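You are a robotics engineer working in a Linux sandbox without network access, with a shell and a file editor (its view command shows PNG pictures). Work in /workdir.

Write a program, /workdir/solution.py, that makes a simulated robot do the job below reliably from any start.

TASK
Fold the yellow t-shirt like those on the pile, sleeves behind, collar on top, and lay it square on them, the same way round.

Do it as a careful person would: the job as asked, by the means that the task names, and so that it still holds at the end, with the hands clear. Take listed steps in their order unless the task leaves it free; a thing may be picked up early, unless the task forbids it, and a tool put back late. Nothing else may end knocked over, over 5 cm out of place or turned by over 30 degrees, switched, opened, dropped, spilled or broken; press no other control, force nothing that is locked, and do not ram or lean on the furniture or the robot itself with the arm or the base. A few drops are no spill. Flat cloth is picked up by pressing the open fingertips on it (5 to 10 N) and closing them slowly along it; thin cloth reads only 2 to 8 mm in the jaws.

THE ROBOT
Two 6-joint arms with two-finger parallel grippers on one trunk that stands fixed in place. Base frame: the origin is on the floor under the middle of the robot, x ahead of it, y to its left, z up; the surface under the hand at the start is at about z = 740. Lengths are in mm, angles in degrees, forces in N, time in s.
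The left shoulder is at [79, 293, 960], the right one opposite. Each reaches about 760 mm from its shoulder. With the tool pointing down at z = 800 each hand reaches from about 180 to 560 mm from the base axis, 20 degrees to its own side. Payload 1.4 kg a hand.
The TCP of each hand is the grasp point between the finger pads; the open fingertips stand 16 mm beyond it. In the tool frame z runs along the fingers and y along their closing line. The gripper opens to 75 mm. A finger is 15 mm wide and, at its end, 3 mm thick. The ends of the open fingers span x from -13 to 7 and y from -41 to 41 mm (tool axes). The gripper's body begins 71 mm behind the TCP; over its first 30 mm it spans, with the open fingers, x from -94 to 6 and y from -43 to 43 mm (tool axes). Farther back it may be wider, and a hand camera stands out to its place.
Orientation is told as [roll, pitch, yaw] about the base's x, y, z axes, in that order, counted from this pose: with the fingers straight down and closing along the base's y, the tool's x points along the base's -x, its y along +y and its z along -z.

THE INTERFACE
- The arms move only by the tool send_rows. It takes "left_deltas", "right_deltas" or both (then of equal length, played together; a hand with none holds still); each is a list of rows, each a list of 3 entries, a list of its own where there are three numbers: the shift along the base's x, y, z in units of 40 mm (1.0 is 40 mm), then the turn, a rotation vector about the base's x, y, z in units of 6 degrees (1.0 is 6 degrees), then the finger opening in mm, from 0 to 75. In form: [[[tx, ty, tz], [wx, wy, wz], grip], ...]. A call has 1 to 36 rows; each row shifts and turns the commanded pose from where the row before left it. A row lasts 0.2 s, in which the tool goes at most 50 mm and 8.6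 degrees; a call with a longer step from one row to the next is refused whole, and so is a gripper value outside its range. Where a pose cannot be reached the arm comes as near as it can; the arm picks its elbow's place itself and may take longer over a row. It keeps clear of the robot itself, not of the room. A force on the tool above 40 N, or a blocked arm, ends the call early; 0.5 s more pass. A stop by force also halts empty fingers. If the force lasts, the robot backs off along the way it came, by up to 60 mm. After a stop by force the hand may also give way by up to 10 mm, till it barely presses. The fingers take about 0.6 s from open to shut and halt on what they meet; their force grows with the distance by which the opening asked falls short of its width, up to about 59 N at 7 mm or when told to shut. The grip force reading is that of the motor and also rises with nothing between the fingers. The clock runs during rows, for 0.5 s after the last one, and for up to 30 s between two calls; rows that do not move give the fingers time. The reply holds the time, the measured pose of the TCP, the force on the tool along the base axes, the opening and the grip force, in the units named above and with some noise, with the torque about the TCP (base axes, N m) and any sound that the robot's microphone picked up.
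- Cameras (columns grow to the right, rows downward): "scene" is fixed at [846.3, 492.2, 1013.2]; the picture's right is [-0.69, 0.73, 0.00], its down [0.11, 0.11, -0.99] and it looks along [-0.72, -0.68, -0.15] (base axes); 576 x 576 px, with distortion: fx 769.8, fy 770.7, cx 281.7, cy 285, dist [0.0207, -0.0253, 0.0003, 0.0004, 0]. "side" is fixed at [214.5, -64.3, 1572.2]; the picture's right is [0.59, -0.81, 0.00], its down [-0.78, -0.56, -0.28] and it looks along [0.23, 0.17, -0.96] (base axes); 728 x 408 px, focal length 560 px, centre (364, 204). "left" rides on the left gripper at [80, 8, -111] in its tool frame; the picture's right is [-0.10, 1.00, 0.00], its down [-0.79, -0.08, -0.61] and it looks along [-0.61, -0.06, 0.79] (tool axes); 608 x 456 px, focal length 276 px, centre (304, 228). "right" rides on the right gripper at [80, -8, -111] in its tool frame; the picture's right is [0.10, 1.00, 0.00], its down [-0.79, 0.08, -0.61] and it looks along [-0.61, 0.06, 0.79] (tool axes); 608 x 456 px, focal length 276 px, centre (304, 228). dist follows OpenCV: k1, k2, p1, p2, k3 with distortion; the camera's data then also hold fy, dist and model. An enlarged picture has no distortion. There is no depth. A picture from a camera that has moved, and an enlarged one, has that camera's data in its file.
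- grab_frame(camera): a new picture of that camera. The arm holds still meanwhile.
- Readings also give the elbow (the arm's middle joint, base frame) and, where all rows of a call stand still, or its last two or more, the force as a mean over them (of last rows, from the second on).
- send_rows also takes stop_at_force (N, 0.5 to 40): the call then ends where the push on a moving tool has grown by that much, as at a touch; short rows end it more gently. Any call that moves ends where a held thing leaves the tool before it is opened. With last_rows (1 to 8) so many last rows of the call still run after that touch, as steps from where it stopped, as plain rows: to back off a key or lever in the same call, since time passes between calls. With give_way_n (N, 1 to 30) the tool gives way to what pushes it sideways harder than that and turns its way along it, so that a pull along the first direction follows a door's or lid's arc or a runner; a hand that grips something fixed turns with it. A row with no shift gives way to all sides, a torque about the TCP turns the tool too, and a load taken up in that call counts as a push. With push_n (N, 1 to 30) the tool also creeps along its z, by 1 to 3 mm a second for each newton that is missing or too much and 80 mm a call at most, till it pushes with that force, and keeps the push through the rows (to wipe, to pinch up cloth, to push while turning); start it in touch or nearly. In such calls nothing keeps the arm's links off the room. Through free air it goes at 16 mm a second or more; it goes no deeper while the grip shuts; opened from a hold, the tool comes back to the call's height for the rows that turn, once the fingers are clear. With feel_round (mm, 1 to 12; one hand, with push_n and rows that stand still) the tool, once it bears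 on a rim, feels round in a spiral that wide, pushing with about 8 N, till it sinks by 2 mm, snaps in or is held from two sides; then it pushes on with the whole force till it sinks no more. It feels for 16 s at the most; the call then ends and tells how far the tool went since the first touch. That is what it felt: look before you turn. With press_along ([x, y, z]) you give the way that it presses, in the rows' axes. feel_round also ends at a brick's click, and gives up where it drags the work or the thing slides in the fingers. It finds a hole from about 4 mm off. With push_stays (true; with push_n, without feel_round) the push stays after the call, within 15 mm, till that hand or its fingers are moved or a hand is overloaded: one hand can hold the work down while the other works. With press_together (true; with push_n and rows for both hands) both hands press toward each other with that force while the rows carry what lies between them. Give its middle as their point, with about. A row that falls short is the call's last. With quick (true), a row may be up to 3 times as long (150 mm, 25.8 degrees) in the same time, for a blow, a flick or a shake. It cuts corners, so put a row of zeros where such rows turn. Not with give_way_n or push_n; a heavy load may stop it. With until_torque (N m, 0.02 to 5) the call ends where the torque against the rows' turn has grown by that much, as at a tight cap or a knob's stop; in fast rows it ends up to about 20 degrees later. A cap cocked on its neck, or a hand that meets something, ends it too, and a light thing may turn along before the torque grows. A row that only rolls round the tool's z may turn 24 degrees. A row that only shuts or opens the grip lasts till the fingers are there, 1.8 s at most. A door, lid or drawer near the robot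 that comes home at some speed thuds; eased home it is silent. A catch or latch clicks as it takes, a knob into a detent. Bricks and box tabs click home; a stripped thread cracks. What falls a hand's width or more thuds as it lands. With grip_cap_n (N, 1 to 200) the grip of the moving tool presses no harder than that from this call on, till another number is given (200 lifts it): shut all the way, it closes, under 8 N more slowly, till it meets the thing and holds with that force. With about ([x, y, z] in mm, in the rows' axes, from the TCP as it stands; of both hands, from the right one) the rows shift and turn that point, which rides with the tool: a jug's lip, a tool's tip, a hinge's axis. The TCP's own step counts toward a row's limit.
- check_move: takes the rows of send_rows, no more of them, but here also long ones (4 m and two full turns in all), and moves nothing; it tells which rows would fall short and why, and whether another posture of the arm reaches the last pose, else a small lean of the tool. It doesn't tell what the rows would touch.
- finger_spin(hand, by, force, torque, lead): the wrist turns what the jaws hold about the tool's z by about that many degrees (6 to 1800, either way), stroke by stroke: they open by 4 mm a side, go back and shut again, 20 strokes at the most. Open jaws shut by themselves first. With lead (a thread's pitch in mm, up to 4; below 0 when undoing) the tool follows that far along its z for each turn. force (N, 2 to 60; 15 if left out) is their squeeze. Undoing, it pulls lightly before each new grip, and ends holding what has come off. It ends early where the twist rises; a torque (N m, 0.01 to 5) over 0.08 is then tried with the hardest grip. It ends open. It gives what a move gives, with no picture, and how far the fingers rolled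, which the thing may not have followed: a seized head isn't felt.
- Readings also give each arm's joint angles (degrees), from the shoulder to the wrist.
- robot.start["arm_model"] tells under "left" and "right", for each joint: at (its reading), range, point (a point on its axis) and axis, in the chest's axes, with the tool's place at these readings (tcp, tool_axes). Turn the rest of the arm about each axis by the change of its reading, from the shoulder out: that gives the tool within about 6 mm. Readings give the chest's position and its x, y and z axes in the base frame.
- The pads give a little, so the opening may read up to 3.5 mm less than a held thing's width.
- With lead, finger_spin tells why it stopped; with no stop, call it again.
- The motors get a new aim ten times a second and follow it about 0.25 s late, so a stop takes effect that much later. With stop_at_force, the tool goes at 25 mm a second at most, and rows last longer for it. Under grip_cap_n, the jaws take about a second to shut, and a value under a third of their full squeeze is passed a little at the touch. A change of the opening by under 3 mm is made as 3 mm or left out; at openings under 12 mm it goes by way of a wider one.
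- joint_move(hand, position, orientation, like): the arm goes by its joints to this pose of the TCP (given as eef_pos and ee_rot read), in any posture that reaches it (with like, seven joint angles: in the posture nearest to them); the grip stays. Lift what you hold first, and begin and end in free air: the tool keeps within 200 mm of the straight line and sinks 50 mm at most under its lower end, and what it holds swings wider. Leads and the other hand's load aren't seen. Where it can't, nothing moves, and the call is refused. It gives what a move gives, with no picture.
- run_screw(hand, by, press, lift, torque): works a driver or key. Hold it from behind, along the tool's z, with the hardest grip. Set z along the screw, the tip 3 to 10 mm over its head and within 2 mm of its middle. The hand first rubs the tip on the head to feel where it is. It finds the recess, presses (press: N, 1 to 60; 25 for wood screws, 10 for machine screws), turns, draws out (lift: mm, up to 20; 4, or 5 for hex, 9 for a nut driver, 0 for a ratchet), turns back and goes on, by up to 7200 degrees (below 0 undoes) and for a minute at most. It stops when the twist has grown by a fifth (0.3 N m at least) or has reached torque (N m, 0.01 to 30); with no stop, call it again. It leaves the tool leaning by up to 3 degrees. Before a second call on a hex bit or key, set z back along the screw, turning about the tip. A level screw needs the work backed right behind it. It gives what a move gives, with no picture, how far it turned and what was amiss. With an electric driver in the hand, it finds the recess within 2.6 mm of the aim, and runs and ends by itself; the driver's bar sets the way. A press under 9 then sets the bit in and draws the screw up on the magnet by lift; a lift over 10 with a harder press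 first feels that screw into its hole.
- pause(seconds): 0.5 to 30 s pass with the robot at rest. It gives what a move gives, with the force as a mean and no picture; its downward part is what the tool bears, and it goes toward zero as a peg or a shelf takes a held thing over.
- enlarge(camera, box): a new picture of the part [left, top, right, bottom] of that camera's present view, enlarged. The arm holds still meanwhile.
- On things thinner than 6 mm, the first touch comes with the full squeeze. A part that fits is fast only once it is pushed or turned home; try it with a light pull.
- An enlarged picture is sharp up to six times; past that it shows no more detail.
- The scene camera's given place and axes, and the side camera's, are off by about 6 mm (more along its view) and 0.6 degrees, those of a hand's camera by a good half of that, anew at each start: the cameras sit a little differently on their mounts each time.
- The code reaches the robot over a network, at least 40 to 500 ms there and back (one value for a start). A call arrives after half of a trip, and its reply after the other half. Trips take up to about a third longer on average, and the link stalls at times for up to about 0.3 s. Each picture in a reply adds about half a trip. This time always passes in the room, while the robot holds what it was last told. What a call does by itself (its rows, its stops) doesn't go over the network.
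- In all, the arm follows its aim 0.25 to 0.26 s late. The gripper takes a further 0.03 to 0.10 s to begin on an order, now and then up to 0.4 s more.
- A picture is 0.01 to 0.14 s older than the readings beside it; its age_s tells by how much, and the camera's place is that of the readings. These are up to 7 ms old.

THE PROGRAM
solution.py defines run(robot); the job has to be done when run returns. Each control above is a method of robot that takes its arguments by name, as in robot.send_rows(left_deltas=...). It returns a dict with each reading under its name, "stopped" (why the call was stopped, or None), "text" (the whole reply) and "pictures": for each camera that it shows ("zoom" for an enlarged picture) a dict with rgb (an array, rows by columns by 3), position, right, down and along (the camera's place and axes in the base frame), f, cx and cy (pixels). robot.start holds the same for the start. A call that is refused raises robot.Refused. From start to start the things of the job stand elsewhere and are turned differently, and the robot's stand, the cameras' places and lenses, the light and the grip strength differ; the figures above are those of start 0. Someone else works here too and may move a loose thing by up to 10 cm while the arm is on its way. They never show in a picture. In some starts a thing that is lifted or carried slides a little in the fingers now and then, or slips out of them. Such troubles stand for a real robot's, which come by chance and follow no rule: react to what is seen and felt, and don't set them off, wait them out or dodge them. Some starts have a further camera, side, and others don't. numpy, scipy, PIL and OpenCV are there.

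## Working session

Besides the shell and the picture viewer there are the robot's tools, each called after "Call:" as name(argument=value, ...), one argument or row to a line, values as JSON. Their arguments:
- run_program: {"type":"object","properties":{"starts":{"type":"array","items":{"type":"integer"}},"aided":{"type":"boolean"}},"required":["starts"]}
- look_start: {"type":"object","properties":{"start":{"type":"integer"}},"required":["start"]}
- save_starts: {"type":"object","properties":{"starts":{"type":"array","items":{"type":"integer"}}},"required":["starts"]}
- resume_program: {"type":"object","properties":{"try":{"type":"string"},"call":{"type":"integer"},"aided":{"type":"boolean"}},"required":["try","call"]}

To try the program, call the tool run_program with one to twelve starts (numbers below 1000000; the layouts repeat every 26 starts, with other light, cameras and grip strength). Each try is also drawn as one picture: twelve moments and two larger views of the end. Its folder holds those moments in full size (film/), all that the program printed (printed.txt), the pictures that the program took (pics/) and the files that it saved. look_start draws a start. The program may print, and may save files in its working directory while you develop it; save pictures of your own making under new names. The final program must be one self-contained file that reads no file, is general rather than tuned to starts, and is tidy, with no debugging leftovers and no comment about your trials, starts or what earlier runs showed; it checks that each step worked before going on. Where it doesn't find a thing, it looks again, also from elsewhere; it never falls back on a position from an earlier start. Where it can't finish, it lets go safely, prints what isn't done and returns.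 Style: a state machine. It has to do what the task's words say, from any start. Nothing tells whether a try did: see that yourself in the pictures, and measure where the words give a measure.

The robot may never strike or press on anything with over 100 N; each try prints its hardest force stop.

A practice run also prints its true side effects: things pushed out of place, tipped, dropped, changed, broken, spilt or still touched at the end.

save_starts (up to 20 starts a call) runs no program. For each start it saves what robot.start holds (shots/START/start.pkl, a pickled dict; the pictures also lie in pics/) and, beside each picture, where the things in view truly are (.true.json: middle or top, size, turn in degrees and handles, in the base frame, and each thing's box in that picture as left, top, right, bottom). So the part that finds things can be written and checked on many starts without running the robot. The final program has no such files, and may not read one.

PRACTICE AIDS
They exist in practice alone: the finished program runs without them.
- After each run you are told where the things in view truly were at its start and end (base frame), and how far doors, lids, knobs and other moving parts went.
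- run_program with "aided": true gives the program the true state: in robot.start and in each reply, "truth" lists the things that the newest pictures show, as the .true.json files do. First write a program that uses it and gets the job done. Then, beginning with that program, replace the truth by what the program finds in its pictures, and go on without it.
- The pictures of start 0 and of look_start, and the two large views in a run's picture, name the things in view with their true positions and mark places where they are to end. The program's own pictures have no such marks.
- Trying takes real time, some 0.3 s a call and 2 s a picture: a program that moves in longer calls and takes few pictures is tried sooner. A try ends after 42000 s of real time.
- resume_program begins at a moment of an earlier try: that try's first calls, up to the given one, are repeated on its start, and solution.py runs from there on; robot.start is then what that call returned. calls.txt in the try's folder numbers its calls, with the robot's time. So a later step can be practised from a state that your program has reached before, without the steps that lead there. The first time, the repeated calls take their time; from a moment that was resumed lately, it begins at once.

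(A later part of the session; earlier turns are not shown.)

```bash
cd /workdir; ls; ls dev runs src; wc -l src/*; cat src/a_motion.py
```

```text
__pycache__
dev
pics
runs
shots
solution.py
src
start0
dev:
__pycache__
build.sh
camfit.py
collar_stats.py
crop.py
dbg.py
dry.py
dry_old.py
e1.py
e10.py
e11.py
e2.py
e3.py
e4.py
e5.py
e6.py
e7.py
e8.py
e9.py
fric.py
gf.pkl
globfit.py
hook.py
kin.py
last.sh
lib.py
m_right.jpg
m_scene.jpg
m_side.jpg
mont.py
obs.py
piles.pkl
relief.py
sheet.py
show.py
src_old3
src_old4
stiff.py
sum.sh
survey.py
t3.py
t4.py
t5.py
t6.py
t7.py
t8.py
t_cal.py
t_mask.py
t_pile.py
t_pile2.py
t_reach.py
t_stereo.py
tpl.py
tplfit.py
v.jpg
v0.py
v1.py
v2.jpg
v2.py
v3.py
widths.py
x1.py
x2.py
x_parts.py
x_resume.py
x_slide.py

runs:
023_start965
032_start2106
032_start2138
032_start2176
032_start2203
032_start2212
032_start2259
032_start2283
032_start2289
032_start2319
032_start2348
032_start2379
032_start2414

src:
a_motion.py
b_vision.py
c_skills.py
d_job.py
  392 src/a_motion.py
  323 src/b_vision.py
  339 src/c_skills.py
  247 src/d_job.py
 1301 total
"""Fold a t-shirt that lies face down and lay it square on the pile beside it."""
from collections import Counter

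import cv2
import numpy as np
from scipy.spatial.transform import Rotation

TABLE = 740.0                                   # height of the work surface
UP = np.array([0.0, 0.0, 1.0])
TOOL_DOWN = np.diag([-1.0, 1.0, -1.0])
TIP = np.array([-3.0, 0.0, 16.0])               # between the fingertips, tool axes
JOINTS = [0, 1, 3, 4, 5, 6]                     # the readings that are real joints
STICTION = np.array([0.35, 1.1, 1.0, 1.1, 0.4, 0.7])     # degrees a joint trails its aim
SOFTNESS = np.array([0.72, 0.72, 0.72, 5.7, 5.7, 5.7])   # degrees per N m
CAMERA = np.array([83.0, 0.0, -127.0])          # a hand's camera from the fingertips, tool axes


class Trouble(Exception):
    """A step could not be carried out as planned."""


# ---------------------------------------------------------------- geometry

def turn(axis, degrees):
    """Rotation matrix about a unit axis."""
    x, y, z = axis
    c, s = np.cos(np.radians(degrees)), np.sin(np.radians(degrees))
    k = 1 - c
    return np.array([[c + x * x * k, x * y * k - z * s, x * z * k + y * s],
                     [y * x * k + z * s, c + y * y * k, y * z * k - x * s],
                     [z * x * k - y * s, z * y * k + x * s, c + z * z * k]])


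def rotvec(matrix):
    return Rotation.from_matrix(matrix).as_rotvec(degrees=True)


def from_rotvec(vector):
    angle = np.linalg.norm(vector)
    return turn(vector / angle, angle) if angle > 1e-9 else np.eye(3)


def attitude(roll=0.0, pitch=0.0, yaw=0.0):
    """Tool axes for the robot's own roll, pitch and yaw."""
    return turn(UP, yaw) @ turn((0, 1, 0), pitch) @ turn((1, 0, 0), roll) @ TOOL_DOWN


def heading(degrees):
    return np.array([np.cos(np.radians(degrees)), np.sin(np.radians(degrees)), 0.0])


def bearing(vector):
    return float(np.degrees(np.arctan2(vector[1], vector[0])))


def wrap(degrees):
    return (degrees + 180.0) % 360.0 - 180.0


def ease(count):
    """Fractions of a motion that starts and ends softly, without the leading zero."""
    t = np.arange(1, count + 1) / count
    return 0.4 * t + 0.6 * (3 - 2 * t) * t * t


class Frame:
    """A place on the table: u runs along the heading, v to its left."""

    def __init__(self, x, y, angle):
        self.origin = np.array([x, y, 0.0])
        self.angle = float(angle)
        self.u, self.v = heading(angle), heading(angle + 90)

    def point(self, u, v, z=TABLE):
        return self.origin + np.multiply.outer(u, self.u) + np.multiply.outer(v, self.v) + z * UP

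    def local(self, points):
        offset = np.asarray(points)[..., :2] - self.origin[:2]
        return np.stack([offset @ self.u[:2], offset @ self.v[:2]], -1)


class Pose:
    """Fingertip place, tool axes, finger opening and downward press of one hand."""

    def __init__(self, tip, axes, grip, press=0.0):
        self.tip, self.axes, self.grip, self.press = np.array(tip, float), axes, grip, press

    def but(self, shift=0.0, **changes):
        fields = dict(tip=self.tip + shift, axes=self.axes, grip=self.grip, press=self.press)
        return Pose(**{**fields, **changes})

    def toward(self, other, t):
        axes = from_rotvec(t * rotvec(other.axes @ self.axes.T)) @ self.axes
        return Pose(self.tip + t * (other.tip - self.tip), axes,
                    self.grip + t * (other.grip - self.grip),
                    self.press + t * (other.press - self.press))


# ---------------------------------------------------------------- the arms

class Arm:
    """Kinematics, calibration and command state of one arm."""

    def __init__(self, name, start):
        model, chest = start["arm_model"][name], np.array(start["chest position"])
        self.name, self.side = name, 1 if name == "left" else -1
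        self.zero = np.array(model["at"])[JOINTS]
        self.limits = np.array(model["range"])[JOINTS]
        self.points = np.array(model["point"])[JOINTS] + chest
        axes = np.array(model["axis"])[JOINTS]
        self.axes = axes / np.linalg.norm(axes, axis=1)[:, None]
        self.tcp = np.array(model["tcp"]) + chest
        self.tool = Rotation.from_matrix(np.array(model["tool_axes"]).T).as_matrix()
        self.errors = np.zeros(15)      # joint zeros, camera turn and shift, base shift
        self.read(start)
        self.aim = self.q.copy()        # the joint angles that the robot is commanded to
        self.trim = np.zeros(6)
        self.goal = self.pose()

    def read(self, reply):
        self.q = np.array(reply[self.name + "_joint angles"])[JOINTS]
        self.gap = reply[self.name + "_finger_gap"]

    def holds(self):
        """Whether there is cloth between the jaws."""
        return self.goal.grip == 0 and 0.6 < self.gap < 25

    def chain(self, q):
        """TCP, tool axes, and every joint's point and axis at these joint angles."""
        rot, shift, points, axes = np.eye(3), np.zeros(3), [], []
        for point, axis, angle in zip(self.points, self.axes, q - self.zero):
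            points.append(rot @ point + shift)
            axes.append(rot @ axis)
            step = turn(axis, angle)
            shift = shift + rot @ (point - step @ point)
            rot = rot @ step
        return rot @ self.tcp + shift, rot @ self.tool, np.array(points), np.array(axes)

    def true_chain(self, q, errors=None):
        errors = self.errors if errors is None else errors
        tcp, tool, points, axes = self.chain(q + errors[:6])
        return tcp + errors[12:], tool, points + errors[12:], axes

    def pose(self, q=None):
        tcp, tool, _, _ = self.true_chain(self.q if q is None else q)
        return Pose(tcp + tool @ TIP, tool, self.gap)

    def solve(self, pose, seed=None, margin=3.5):
        """Joint readings that put the hand at the pose, or None."""
        q = np.array(self.q if seed is None else seed)
        target = pose.tip - pose.axes @ TIP
        low, high = self.limits[:, 0] + margin, self.limits[:, 1] - margin
        low[2] = 20 + margin                    # the elbow is never stretched straight
        for _ in range(40):
            tcp, tool, points, axes = self.true_chain(q)
            miss = np.r_[target - tcp, 200 * np.radians(rotvec(pose.axes @ tool.T))]
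            if np.linalg.norm(miss) < 0.3:
                return q
            jacobian = np.c_[np.cross(axes, tcp - points), 200 * axes].T
            step = np.degrees(jacobian.T @ np.linalg.solve(jacobian @ jacobian.T + 100 * np.eye(6), miss))
            moved = np.clip(q + step * min(1.0, 25 / np.abs(step).max()), low, high)
            if np.abs(moved - q).max() < 0.01:
                break
            q = moved
        return None

    def leans(self, tips, yaws, least=0.0):
        """For a path of tips, tool axes that lean about the closing line no more than reach demands."""
        pitches, q = [least], self.zero
        for tip, yaw in zip(tips, np.broadcast_to(yaws, len(tips))):
            tip = tip + 15 * heading(bearing(tip - self.points[0]))       # reach to spare
            for pitch in np.arange(max(least, pitches[-1] - 4), 62, 2):
                found = self.solve(Pose(tip, attitude(0, -pitch, yaw), 0), q, margin=5)
                if found is not None:
                    break
            else:
                raise Trouble(f"the {self.name} hand does not reach {np.round(tip)}")
            q = found
            pitches.append(pitch)
        steps = np.abs(np.subtract.outer(np.arange(len(tips)), np.arange(len(tips))))
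        pitches = (np.array(pitches[1:]) - 3.0 * steps).max(1)
        return [attitude(0, -pitch, yaw) for pitch, yaw in zip(pitches, np.broadcast_to(yaws, len(tips)))]

    def within_reach(self, path, seed=None):
        """The path with the tool tipped away from the shoulder, or toward it, as far as reach demands."""
        def tipped(pose, degrees):
            return pose.but(axes=turn(heading(bearing(pose.tip - self.points[0]) + 90), -degrees) @ pose.axes)
        needs, q = [], self.q if seed is None else seed
        for pose in path:
            last = needs[-1] if needs else 0
            for degrees in sorted(range(-40, 70, 2), key=lambda d: abs(d - np.sign(last) * max(abs(last) - 4, 0))):
                found = self.solve(tipped(pose, degrees), q, margin=5)
                if found is not None:
                    break
            else:
                raise Trouble(f"the {self.name} hand does not reach {np.round(pose.tip)}")
            q = found
            needs.append(degrees)
        slope = 2.5 * np.abs(np.subtract.outer(np.arange(len(path)), np.arange(len(path))))
        needs = np.maximum(needs - slope, 0).max(1) + np.minimum(needs + slope, 0).min(1)
        return [tipped(pose, degrees) for pose, degrees in zip(path, needs)]

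    def aims(self, poses):
        """Joint commands for the poses, with a lead for friction and for the press."""
        q, commands = self.q, []
        drag = np.clip((self.aim - self.q) / STICTION, -1, 1)
        for pose in poses:
            ahead = self.solve(pose, q, margin=1)
            if ahead is None:
                raise Trouble(f"the {self.name} hand does not reach {np.round(pose.tip)}")
            drag = np.clip(drag + (ahead - q) / 0.25, -1, 1)
            q = ahead
            _, _, points, axes = self.true_chain(q)
            torque = np.cross(axes, pose.tip - points) @ (-pose.press * UP) / 1000
            command = q + STICTION * drag + SOFTNESS * torque + self.trim
            commands.append(np.clip(command, self.limits[:, 0] + 1.5, self.limits[:, 1] - 1.5))
        return commands

    def rows(self, commands, grips):
        """Rows for send_rows, and for each the share that it uses of the longest step allowed."""
        tcp, tool, _, _ = self.chain(self.aim)
        rows, shares = [], []
        for command, grip in zip(commands, grips):
            next_tcp, next_tool, _, _ = self.chain(command)
            shift, spin = next_tcp - tcp, rotvec(next_tool @ tool.T)
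            rows.append([(shift / 40).tolist(), (spin / 6).tolist(), float(np.clip(grip, 0, 75))])
            shares.append(max(np.linalg.norm(shift) / 48, np.linalg.norm(spin) / 8.3))
            tcp, tool = next_tcp, next_tool
        return rows, shares


class Rig:
    """Moves both arms along poses given in true coordinates."""

    def __init__(self, robot):
        self.robot = robot
        self.left, self.right = Arm("left", robot.start), Arm("right", robot.start)
        self.arms = (self.left, self.right)

    def other(self, arm):
        return self.right if arm is self.left else self.left

    def take(self, reply):
        for arm in self.arms:
            arm.read(reply)

    def plan(self, paths):
        """Rows for paths played together; a step that is too long is split."""
        count = max(len(path) for path in paths.values())
        paths = {arm: path + [path[-1]] * (count - len(path)) for arm, path in paths.items()}
        aims = {arm: arm.aims(path) for arm, path in paths.items()}
        shares = [arm.rows(aims[arm], [0] * count)[1] for arm in paths]
        parts = np.ceil(np.max(shares, 0) * 1.02 + 1e-6).astype(int)
        plans = {}
        for arm, path in paths.items():
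            commands, grips = [], []
            for before, after, pose, n in zip([arm.aim] + aims[arm], aims[arm], path, parts):
                commands += [before + (after - before) * k / n for k in range(1, n + 1)]
                grips += [pose.grip] * n
            plans[arm] = commands, arm.rows(commands, grips)[0]
        return plans

    def follow(self, paths, **options):
        """Play one list of poses per arm. Raises Trouble where the robot stops or falls short."""
        plans = self.plan(paths)
        count = len(next(iter(plans.values()))[0])
        for first in range(0, count, 36):
            last = min(first + 36, count)
            deltas = {arm.name + "_deltas": rows[first:last] for arm, (_, rows) in plans.items()}
            reply = self.robot.send_rows(**deltas, **options)
            self.take(reply)
            short = [f"{key}: {reply[key]}" for key in reply if "out of reach" in key]
            if reply["stopped"] or short:
                for arm in paths:
                    arm.aim, arm.trim = arm.q.copy(), np.zeros(6)
                    arm.goal = arm.pose().but(grip=paths[arm][0].grip)
                raise Trouble(str(reply["stopped"] or short[0]))
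            for arm, (commands, _) in plans.items():
                arm.aim = commands[last - 1]
        for arm, path in paths.items():
            arm.goal = path[-1]

    def carry(self, paths):
        """Follow paths on which the tools may tip as reach demands."""
        self.follow({arm: arm.within_reach(path) for arm, path in paths.items()})

    def allows(self, paths):
        """Whether the arms can follow the paths, clear of the robot and of each other."""
        stride = -(-max(len(path) for path in paths.values()) // 35)
        thinned = {arm: path[stride - 1::stride] + path[-1:] for arm, path in paths.items()}
        try:
            deltas = {arm.name + "_deltas": arm.rows(arm.aims(path), [pose.grip for pose in path])[0]
                      for arm, path in thinned.items()}
        except Trouble:
            return False
        return "every row is in reach" in self.robot.check_move(**deltas)["text"]

    @staticmethod
    def line(legs, speed=30.0, spin=6.0):
        """Straight paths of equal length, for {arm: (from, to)}; speeds are per row."""
        count = 1
        for start, end in legs.values():
            count = max(count, np.linalg.norm(end.tip - start.tip) / speed,
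                        np.linalg.norm(rotvec(end.axes @ start.axes.T)) / spin)
        return {arm: [start.toward(end, t).but(grip=end.grip) for t in ease(int(np.ceil(count)))]
                for arm, (start, end) in legs.items()}

    def route(self, *stations, speed=30.0, spin=6.0):
        """Paths through stations, each a dict of poses by arm."""
        at = {arm: arm.goal for station in stations for arm in station}
        paths = {arm: [] for arm in at}
        for station in stations:
            legs = {arm: (at[arm], station.get(arm, at[arm])) for arm in at}
            for arm, part in self.line(legs, speed, spin).items():
                paths[arm] += part
            at.update(station)
        return paths

    def go(self, *stations, speed=30.0, spin=6.0):
        self.follow(self.route(*stations, speed=speed, spin=spin))

    def sweep(self, station):
        """Paths to a station through free air, straight in the joints."""
        legs, count = {}, 1
        for arm, pose in station.items():
            start, end = arm.solve(arm.goal, margin=0), arm.solve(pose, arm.zero)
            if end is None:
                raise Trouble(f"the {arm.name} hand does not reach {np.round(pose.tip)}")
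            legs[arm] = arm.q if start is None else start, end
            count = max(count, np.linalg.norm(pose.tip - arm.goal.tip) / 36,
                        np.linalg.norm(rotvec(pose.axes @ arm.goal.axes.T)) / 6.3)
        paths = {}
        for arm, (start, end) in legs.items():
            floor = min(arm.goal.tip[2], station[arm].tip[2])
            poses = [arm.pose(start + t * (end - start)) for t in ease(int(count) + 1)]
            paths[arm] = [pose.but(max(floor - pose.tip[2], 0) * UP, grip=station[arm].grip) for pose in poses]
        return paths

    def tries(self, station):
        """Move to the station if there is a clear way; tells whether there was."""
        for way in (self.sweep, self.route):
            paths = way(station)
            if self.allows(paths):
                self.follow(paths)
                return True
        return False

    def travel(self, station):
        """Bring empty hands to a station: together, or one by one with the other out of the way."""
        station = {arm: arm.within_reach([pose], arm.zero)[0] for arm, pose in station.items()}
        if self.tries(station):
            return
        waiting = [arm for arm in self.arms if not arm.holds()]
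        for lift in (0, 0, 40):
            for arm in waiting if lift else ():
                self.tries({arm: arm.within_reach([arm.goal.but(lift * UP)])[0]})
            waiting = [arm for arm in waiting if not self.tries({arm: self.rest(arm)})]
        for arm, pose in station.items():
            if not self.tries({arm: pose}):
                raise Trouble(f"the {arm.name} hand finds no clear way to {np.round(pose.tip)}")

    @staticmethod
    def rest(arm):
        return Pose((340, arm.side * 250, 945), attitude(), 0)

    def withdraw(self):
        """From any state: open the jaws, lift the hands and bring the arms to rest by their joints."""
        for arm in self.arms:
            lift = np.clip(TABLE + 150 - arm.pose().tip[2], 0, 120)
            rows = [[[0, 0, share * lift / 40], [0, 0, 0], 30] for share in (0, 0.1, 0.2, 0.2, 0.25, 0.25)]
            self.take(self.robot.send_rows(**{arm.name + "_deltas": rows}))
        for arm in self.arms:
            pose = self.rest(arm)
            q = arm.solve(pose, arm.zero)
            tcp, tool, _, _ = arm.chain(q)
            angles = Rotation.from_matrix(tool @ TOOL_DOWN.T).as_euler("xyz", degrees=True)
            self.take(self.robot.joint_move(hand=arm.name, position=tcp.tolist(), orientation=angles.tolist(),
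                                            like=np.insert(q, 2, 0).tolist()))
            arm.aim, arm.goal = q, pose.but(grip=30)

    def settle(self, arms, tolerance=2.0, tries=2):
        """Take out what friction has left between the hands and their goals."""
        for attempt in range(tries):
            off = [arm for arm in arms if np.linalg.norm(arm.pose().tip - arm.goal.tip) > tolerance]
            if not off:
                break
            for arm in off:
                if attempt:
                    arm.trim = np.clip(arm.trim + 0.8 * (arm.solve(arm.goal) - arm.q), -1.5, 1.5)
            self.follow({arm: [arm.goal] * 2 for arm in off})
        for arm in arms:
            arm.trim = np.zeros(6)
```

```bash
cd /workdir; cat src/b_vision.py
```

```text
# ---------------------------------------------------------------- seeing

CLOTH = TABLE + 3                               # height of the flat shirt's outline
# Half of a t-shirt's outline as (along from the hem, across from the middle): hem corner,
# armpit, lower and upper end of the sleeve, shoulder, collar. It is fitted to what is seen.
PATTERN = np.array([(0, 166.5), (262, 167), (246.5, 204.5), (341, 264), (405.5, 152), (441, 62)])
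# The top edge from the middle outward, as (across, along from the collar's tips).
COLLAR_LINE = np.array([(0, -12), (25, -10), (38, -5), (51, 0), (62, -7), (152, -43)])
HAND_MASK = np.array([(304, 178), (326, 188), (345, 235), (404, 290), (412, 322), (492, 332), (500, 456),
                      (108, 456), (116, 332), (196, 322), (204, 290), (263, 235), (282, 188)])
ERROR_SPREAD = np.array([1.5, 1.5, 1.5, 3, 3, 3] + [0.4] * 3 + [3] * 3 + [6] * 3)


def yellowness(rgb):
    image = cv2.GaussianBlur(rgb, (0, 0), 0.8).astype(np.float32)
    return (np.minimum(image[..., 0], 1.25 * image[..., 1]) - image[..., 2]) / (image.max(2) + 25)


def sample(image, pixels, outside=0.0):
    pixels = np.asarray(pixels, np.float32) - 0.5
    return cv2.remap(image, pixels[..., 0], pixels[..., 1], cv2.INTER_LINEAR, borderValue=outside)


class View:
    """A picture from a hand's camera, with its place corrected by the arm's calibration."""

    def __init__(self, rig, arm, picture):
        self.arm, self.q, self.rgb = arm, arm.q.copy(), picture["rgb"]
        self.focal, self.centre = picture["f"], np.array([picture["cx"], picture["cy"]])
        tcp, tool, _, _ = arm.chain(self.q)
        self.mount_place = tool.T @ (np.array(picture["position"]) - tcp)
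        self.mount_axes = tool.T @ np.array([picture["right"], picture["down"], picture["along"]]).T
        self.yellow = yellowness(self.rgb)
        self.locate()
        self.clear = self.unhidden(rig.other(arm))

    def placed(self, errors):
        tcp, tool, _, _ = self.arm.true_chain(self.q, errors)
        return tcp + tool @ (self.mount_place + errors[9:12]), tool @ from_rotvec(errors[6:9]) @ self.mount_axes

    def locate(self):
        self.place, self.axes = self.placed(self.arm.errors)

    def project(self, points, placed=None):
        place, axes = placed or (self.place, self.axes)
        local = (points - place) @ axes
        return self.centre + self.focal * local[..., :2] / np.maximum(local[..., 2:], 1.0)

    def rays(self, pixels):
        flat = (np.asarray(pixels, float) - self.centre) / self.focal
        return np.concatenate([flat, np.ones_like(flat[..., :1])], -1) @ self.axes.T

    def ground(self, pixels, z):
        rays = self.rays(pixels)
        return self.place + rays * (z - self.place[2]) / np.minimum(rays[..., 2:], -1e-3)

    def unhidden(self, other):
        """1 where neither the camera's own shut hand nor the other arm is in the way."""
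        clear = np.ones(self.yellow.shape, np.uint8)
        cv2.fillPoly(clear, [HAND_MASK], 0)
        tcp, tool, joints, _ = other.true_chain(other.q)
        body = tcp + tool @ (-44, 0, -85)
        limbs = [(tcp + tool @ TIP, body, 14, 66), (body, joints[4], 66, 50), (joints[4], joints[3], 50, 50),
                 (body, tcp + tool @ (85, 0, -111), 22, 28), (joints[3], joints[2], 48, 52)]
        rays = self.rays(np.stack(np.meshgrid(np.arange(2, clear.shape[1], 4), np.arange(2, clear.shape[0], 4)), -1))
        rays /= np.linalg.norm(rays, axis=-1, keepdims=True)
        free = np.ones(rays.shape[:2], bool)
        for start, end, first, last in limbs:
            for t in np.linspace(0, 1, 9):
                offset = start + t * (end - start) - self.place
                free &= offset @ offset - np.maximum(rays @ offset, 0) ** 2 > (first + t * (last - first)) ** 2
        return clear * cv2.resize(free.astype(np.float32), clear.shape[::-1], interpolation=cv2.INTER_NEAREST)

    def edges(self, points, normals, reach):
        """Where the cloth ends near the points, along their outward normals.

        Gives the indices of the points with a clear edge, the edges' pixels and their normals."""
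        pixels = self.project(points)
        along = self.project(points + np.cross(UP, normals)) - pixels
        along /= np.linalg.norm(along, axis=1)[:, None] + 1e-9
        across = np.c_[-along[:, 1], along[:, 0]]
        scale = ((self.project(points + normals) - pixels) * across).sum(1)
        across *= np.sign(scale)[:, None]
        width = np.clip(np.abs(scale) * reach, 2, 60)
        steps = np.arange(-int(width.max()) - 3, int(width.max()) + 3.1, 0.5)
        lines = pixels[:, None] + across[:, None] * steps[None, :, None]
        yellow, clear = sample(self.yellow, lines), sample(self.clear, lines)
        drop = (yellow[:, :-12] - yellow[:, 12:]) * (np.minimum(clear[:, :-12], clear[:, 12:]) > 0.99)
        drop *= np.abs(steps[6:-6]) <= width[:, None]
        best = drop.argmax(1)
        found = np.flatnonzero((drop.max(1) > 0.22) & ((points - self.place) @ self.axes[:, 2] > 30))
        offsets = []
        for i in found:
            ramp = yellow[i, best[i]:best[i] + 13]
            middle = (ramp[0] + ramp[-1]) / 2
            k = np.argmax(ramp < middle)
            offsets.append(steps[best[i] + k - 1] + 0.5 * (ramp[k - 1] - middle) / (ramp[k - 1] - ramp[k]))
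        return found, pixels[found] + across[found] * np.array(offsets)[:, None], across[found]


class Plan:
    """The views merged into one picture of a level plane, seen from above."""
    CELL, X0, Y0, SHAPE = 2.5, 80.0, -820.0, (340, 580)

    def __init__(self, views, z=CLOTH):
        rows, columns = np.indices(self.SHAPE)
        self.points = np.stack([self.X0 + rows * self.CELL, self.Y0 + columns * self.CELL, np.full(self.SHAPE, z)], -1)
        total, cloth = np.zeros(self.SHAPE), np.zeros(self.SHAPE)
        for view in views:
            pixels, offset = view.project(self.points), self.points - view.place
            weight = sample(view.clear, pixels) * (offset @ view.axes[:, 2] > 30)
            weight = weight * (offset[..., 2] ** 2 / (offset ** 2).sum(-1)) ** 2
            total += weight
            cloth += weight * np.clip((sample(view.yellow, pixels) - 0.2) / 0.2, 0, 1)
        self.seen = total > 0.01
        self.cloth = cloth / np.maximum(total, 1e-6) * self.seen


def outline(pattern):
    """The closed outline of a shirt, in its own (u, v)."""
    return np.r_[pattern, pattern[::-1] * (1, -1)]


def outline_samples(pattern):
    """Points along the shirt's straight edges and their outward normals, in (u, v)."""
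    def edges(corners):
        return list(zip(corners, np.roll(corners, -1, 0)))
    points, normals = [], []
    for (a, b), (nominal_a, nominal_b) in zip(edges(outline(pattern)), edges(outline(PATTERN))):
        length = np.linalg.norm(nominal_b - nominal_a)
        if min(nominal_a[0], nominal_b[0]) < PATTERN[-1, 0]:
            t = np.arange(7, length - 6, 7) / length
            points.append(a + t[:, None] * (b - a))
            normals.append(np.tile((b - a)[::-1] * (-1, 1) / np.linalg.norm(b - a), (len(t), 1)))
    return np.concatenate(points), np.concatenate(normals)


def match_pattern(plan):
    """The frame in which a flat shirt best covers the cloth seen, and how well (1 is exact)."""
    signed = cv2.resize(((2 * plan.cloth - 1) * plan.seen).astype(np.float32), None, fx=0.5, fy=0.5,
                        interpolation=cv2.INTER_AREA)
    cell, half, best = 2 * plan.CELL, 80, (-np.inf, None)
    for angle in range(-180, 180, 4):
        corners = Frame(0, 0, angle).point(*(outline(PATTERN) - (220, 0)).T)
        body = np.zeros((2 * half + 1, 2 * half + 1), np.uint8)
        cv2.fillPoly(body, [np.round(corners[:, 1::-1] / cell + half).astype(np.int32)], 1)
        kernel = 2.0 * body - cv2.dilate(body, np.ones((13, 13), np.uint8))
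        score = cv2.filter2D(signed, -1, kernel.astype(np.float32), borderType=cv2.BORDER_CONSTANT)
        row, column = np.unravel_index(score.argmax(), score.shape)
        if score[row, column] / np.abs(kernel).sum() > best[0]:
            middle = np.array([plan.X0 + row * cell, plan.Y0 + column * cell]) - 220 * heading(angle)[:2]
            best = score[row, column] / np.abs(kernel).sum(), Frame(*middle, angle)
    return best[1], best[0]


def fit_shirt(views, frame, pattern, calibrate):
    """Fit the flat shirt's frame to the views; with calibrate, also its pattern and the arms' errors.

    Gives the frame, the pattern and the share of the outline that was found where it should be."""
    arms = list(dict.fromkeys(view.arm for view in views)) if calibrate else []
    state = np.r_[frame.origin[:2], frame.angle, np.zeros(11 * calibrate), *[arm.errors for arm in arms]]
    spread = np.r_[np.full(11 * calibrate, 1.5), np.tile(ERROR_SPREAD, len(arms))]

    def unpack(state):
        shape = PATTERN + np.r_[0, state[3:14]].reshape(-1, 2) if calibrate else pattern
        errors = {arm: state[14 + 15 * k:29 + 15 * k] for k, arm in enumerate(arms)}
        return Frame(*state[:3]), shape, errors

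    def misses(state, matches):
        frame, shape, errors = unpack(state)
        points = frame.point(*outline_samples(shape)[0].T, CLOTH)
        parts = [((view.project(points[found], view.placed(errors[view.arm]) if calibrate else None) - pixels)
                  * across).sum(1) for view, (found, pixels, across) in zip(views, matches)]
        return np.concatenate(parts)

    for reach in (50, 35, 20, 10, 6) if calibrate else (25, 12, 6):
        frame, shape, _ = unpack(state)
        points, normals = outline_samples(shape)
        matches = [view.edges(frame.point(*points.T, CLOTH), frame.point(*normals.T, 0) - frame.origin, reach)
                   for view in views]
        if sum(len(found) for found, _, _ in matches) < 20:
            return frame, shape, 0.0
        for _ in range(2):
            miss = misses(state, matches)
            jacobian = np.array([(misses(state + 0.01 * unit, matches) - miss) / 0.01 for unit in np.eye(len(state))]).T
            weight = 0.25 / (1 + (miss / (0.25 * reach)) ** 2)
            prior = np.r_[0.01, 0.01, 0.25, spread ** -2.0]
            state = state - np.linalg.solve(jacobian.T @ (jacobian * weight[:, None]) + np.diag(prior),
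                                            jacobian.T @ (weight * miss) + prior * np.r_[0, 0, 0, state[3:]])
        for arm, errors in unpack(state)[2].items():
            arm.errors = errors
        for view in views:
            view.locate()
    frame, shape, _ = unpack(state)
    agreeing = np.concatenate([found for found, _, _ in matches])[np.abs(misses(state, matches)) < 3]
    return frame, shape, len(set(agreeing.tolist())) / len(points)


class Patch:
    """The footprint of a piece of cloth in a frame: what no view shows to be bare."""
    CELL = 2.0

    def __init__(self, views, frame, inside, z=CLOTH, span=((-100, 540), (-320, 320))):
        self.frame = frame
        self.us, self.vs = (np.arange(low, high + 1, self.CELL) for low, high in span)
        points = frame.point(*np.meshgrid(self.us, self.vs, indexing="ij"), z)
        cloth, bare = np.zeros((2,) + points.shape[:2], bool)
        for view in views:
            pixels = view.project(points)
            seen = (sample(view.clear, pixels) > 0.99) & ((points - view.place) @ view.axes[:, 2] > 30)
            yellow = sample(view.yellow, pixels) > 0.3
            cloth |= seen & yellow
            bare |= seen & ~yellow
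        self.bare = bare
        solid = cv2.morphologyEx((cloth & ~bare).astype(np.uint8), cv2.MORPH_OPEN, np.ones((3, 3), np.uint8))
        seed = (inside[1] - self.vs[0]) / self.CELL, (inside[0] - self.us[0]) / self.CELL
        contours = [c for c in cv2.findContours(solid, cv2.RETR_EXTERNAL, cv2.CHAIN_APPROX_NONE)[0]
                    if cv2.contourArea(c) > 1500]
        if not contours:
            raise Trouble("the shirt is not where it should be")
        contour = max(contours, key=lambda c: cv2.pointPolygonTest(c, seed, True))
        self.mask = cv2.drawContours(np.zeros_like(solid), [contour], 0, 1, -1).astype(bool)

    def sides(self, first, last):
        """Rows of u, right edge and left edge, for u from first to last."""
        rows = np.flatnonzero((self.us >= first) & (self.us <= last) & self.mask.any(1))
        mask = self.mask[rows]
        return np.c_[self.us[rows], self.vs[mask.argmax(1)] - 1, self.vs[::-1][mask[:, ::-1].argmax(1)] + 1]

    def ends(self, first, last):
        """Rows of v, near edge and far edge, for v from first to last."""
        columns = np.flatnonzero((self.vs >= first) & (self.vs <= last) & self.mask.any(0))
        mask = self.mask[:, columns]
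        return np.c_[self.vs[columns], self.us[mask.argmax(0)] - 1, self.us[::-1][mask[::-1].argmax(0)] + 1]

    def box(self):
        """The middle of the smallest rectangle round the footprint, and the heading of one of its sides."""
        rows, columns = np.nonzero(self.mask)
        middle, _, angle = cv2.minAreaRect(np.float32(np.c_[self.us[rows], self.vs[columns]]))
        return self.frame.point(*middle), self.frame.angle + angle

    def collar(self):
        """The far end taken as a collar: u of its tips, v of its middle, and its likeness.

        The likeness is by how much a collar fits the end better than a straight edge does."""
        def misfit(v, end):
            line = np.polyfit(v, end, 1)
            return np.abs(end - np.polyval(line, v)).mean(), line[1]
        far = np.median(self.ends(-np.inf, np.inf)[:, 2])
        middle = np.median(self.sides(far - 90, far - 40)[:, 1:].mean(1))
        fits = []
        for centre in middle + np.arange(-25, 26):
            v, _, end = self.ends(centre - 74, centre + 74).T
            if len(v) > 60:
                miss, tips = misfit(v - centre, end - np.interp(np.abs(v - centre), *COLLAR_LINE.T))
                fits.append((miss, tips, centre, misfit(v - centre, end)[0] - miss))
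        return min(fits)[1:] if fits else (far, middle, -np.inf)


class Folded:
    """A shirt folded to an oblong. Its frame is at the middle of the near end and heads for the far one."""

    def __init__(self, views, middle, angle, z, half_length=200):
        span = (-half_length, half_length), (-220, 220)
        for _ in range(2):
            patch = Patch(views, Frame(*middle[:2], angle), (0, 0), z, span)
            near, far = np.median(patch.ends(-np.inf, np.inf)[:, 1:], 0)
            if far - near < 110:
                raise Trouble("the shirt does not look folded")
            u, right, left = patch.sides(near + 20, far - 35).T
            slope, offset = np.polyfit(u, (right + left) / 2, 1)
            v, end, _ = patch.ends(offset + slope * near - 60, offset + slope * near + 60).T
            share = 150.0 ** 2 / (150.0 ** 2 + (far - near) ** 2)       # a short oblong also goes by its end
            middle = patch.frame.point((near + far) / 2, offset + slope * (near + far) / 2)
            angle += np.degrees(np.arctan((1 - share) * slope - share * np.polyfit(v, end, 1)[0]))
        self.frame = Frame(*(middle + (np.median(end) - (near + far) / 2) * heading(angle))[:2], wrap(angle))
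        self.patch = Patch(views, self.frame, (100, 0), z, ((-60, 2 * half_length), span[1]))
        self.length, self.neck, self.likeness = self.patch.collar()
        self.width = float(np.median(left - right))

    def middle(self):
        return self.frame.point(self.length / 2, 0)


def find_print(views, near):
    """Where the print on a shirt's front is, near a point; None unless two views show all of it."""
    steps = np.arange(-150, 151, 1.5)
    points = Frame(*near[:2], 0).point(*np.meshgrid(steps, steps, indexing="ij"), near[2])
    crossings, places = [], []
    for view in views:
        pixels = view.project(points)
        rgb, clear = sample(view.rgb, pixels).astype(float), sample(view.clear, pixels) > 0.99
        blue = clear & (rgb[..., 2] - rgb[..., 0] > 0.1 * (rgb.max(2) + 25))
        for contour in cv2.findContours(blue.astype(np.uint8), cv2.RETR_EXTERNAL, cv2.CHAIN_APPROX_NONE)[0]:
            disc = cv2.drawContours(np.zeros(blue.shape, np.uint8), [cv2.convexHull(contour)], 0, 1, -1)
            rim = cv2.dilate(disc, np.ones((9, 9), np.uint8)) > disc
            if disc.sum() > 800 and clear[rim].mean() > 0.97 and (sample(view.yellow, pixels)[rim] > 0.3).mean() > 0.3:
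                ray = points[disc > 0].mean(0) - view.place
                crossings.append(np.eye(3) - np.outer(ray, ray) / (ray @ ray))
                places.append(view.place)
    if len(places) < 2:
        return None
    return np.linalg.solve(sum(crossings), sum(crossing @ place for crossing, place in zip(crossings, places)))


def find_pile(views):
    """About where the pile is, from the cloth round its print; None if no view shows it."""
    plan = Plan(views, TABLE + 55)
    radius = np.hypot(*(np.indices((61, 61)) - 30)) * plan.CELL
    ring, disc = (np.float32(part) / part.sum() for part in ((radius > 42) & (radius < 72), radius < 26))
    score = np.minimum(cv2.filter2D(np.float32(plan.cloth), -1, ring),
                       cv2.filter2D(np.float32(plan.seen * (1 - plan.cloth)), -1, disc))
    return plan.points[np.unravel_index(score.argmax(), score.shape)] if score.max() > 0.72 else None


def measure_folded(views, near, z, expected=None):
    """The folded shirt near a point. Its collar tells its heading; one that is expected is favoured."""
    middle, angle = Patch(views, Frame(*near[:2], 0), (0, 0), z, ((-200, 200),) * 2).box()
    turns = [Folded(views, middle, angle + quarter, z) for quarter in (0, 90, 180, 270)]
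    doubts = [0 if expected is None else abs(wrap(folded.frame.angle - expected)) / 30 for folded in turns]
    return turns[np.argmax([folded.likeness + (folded.length - folded.width) / 30 for folded in turns] - np.array(doubts))]
```

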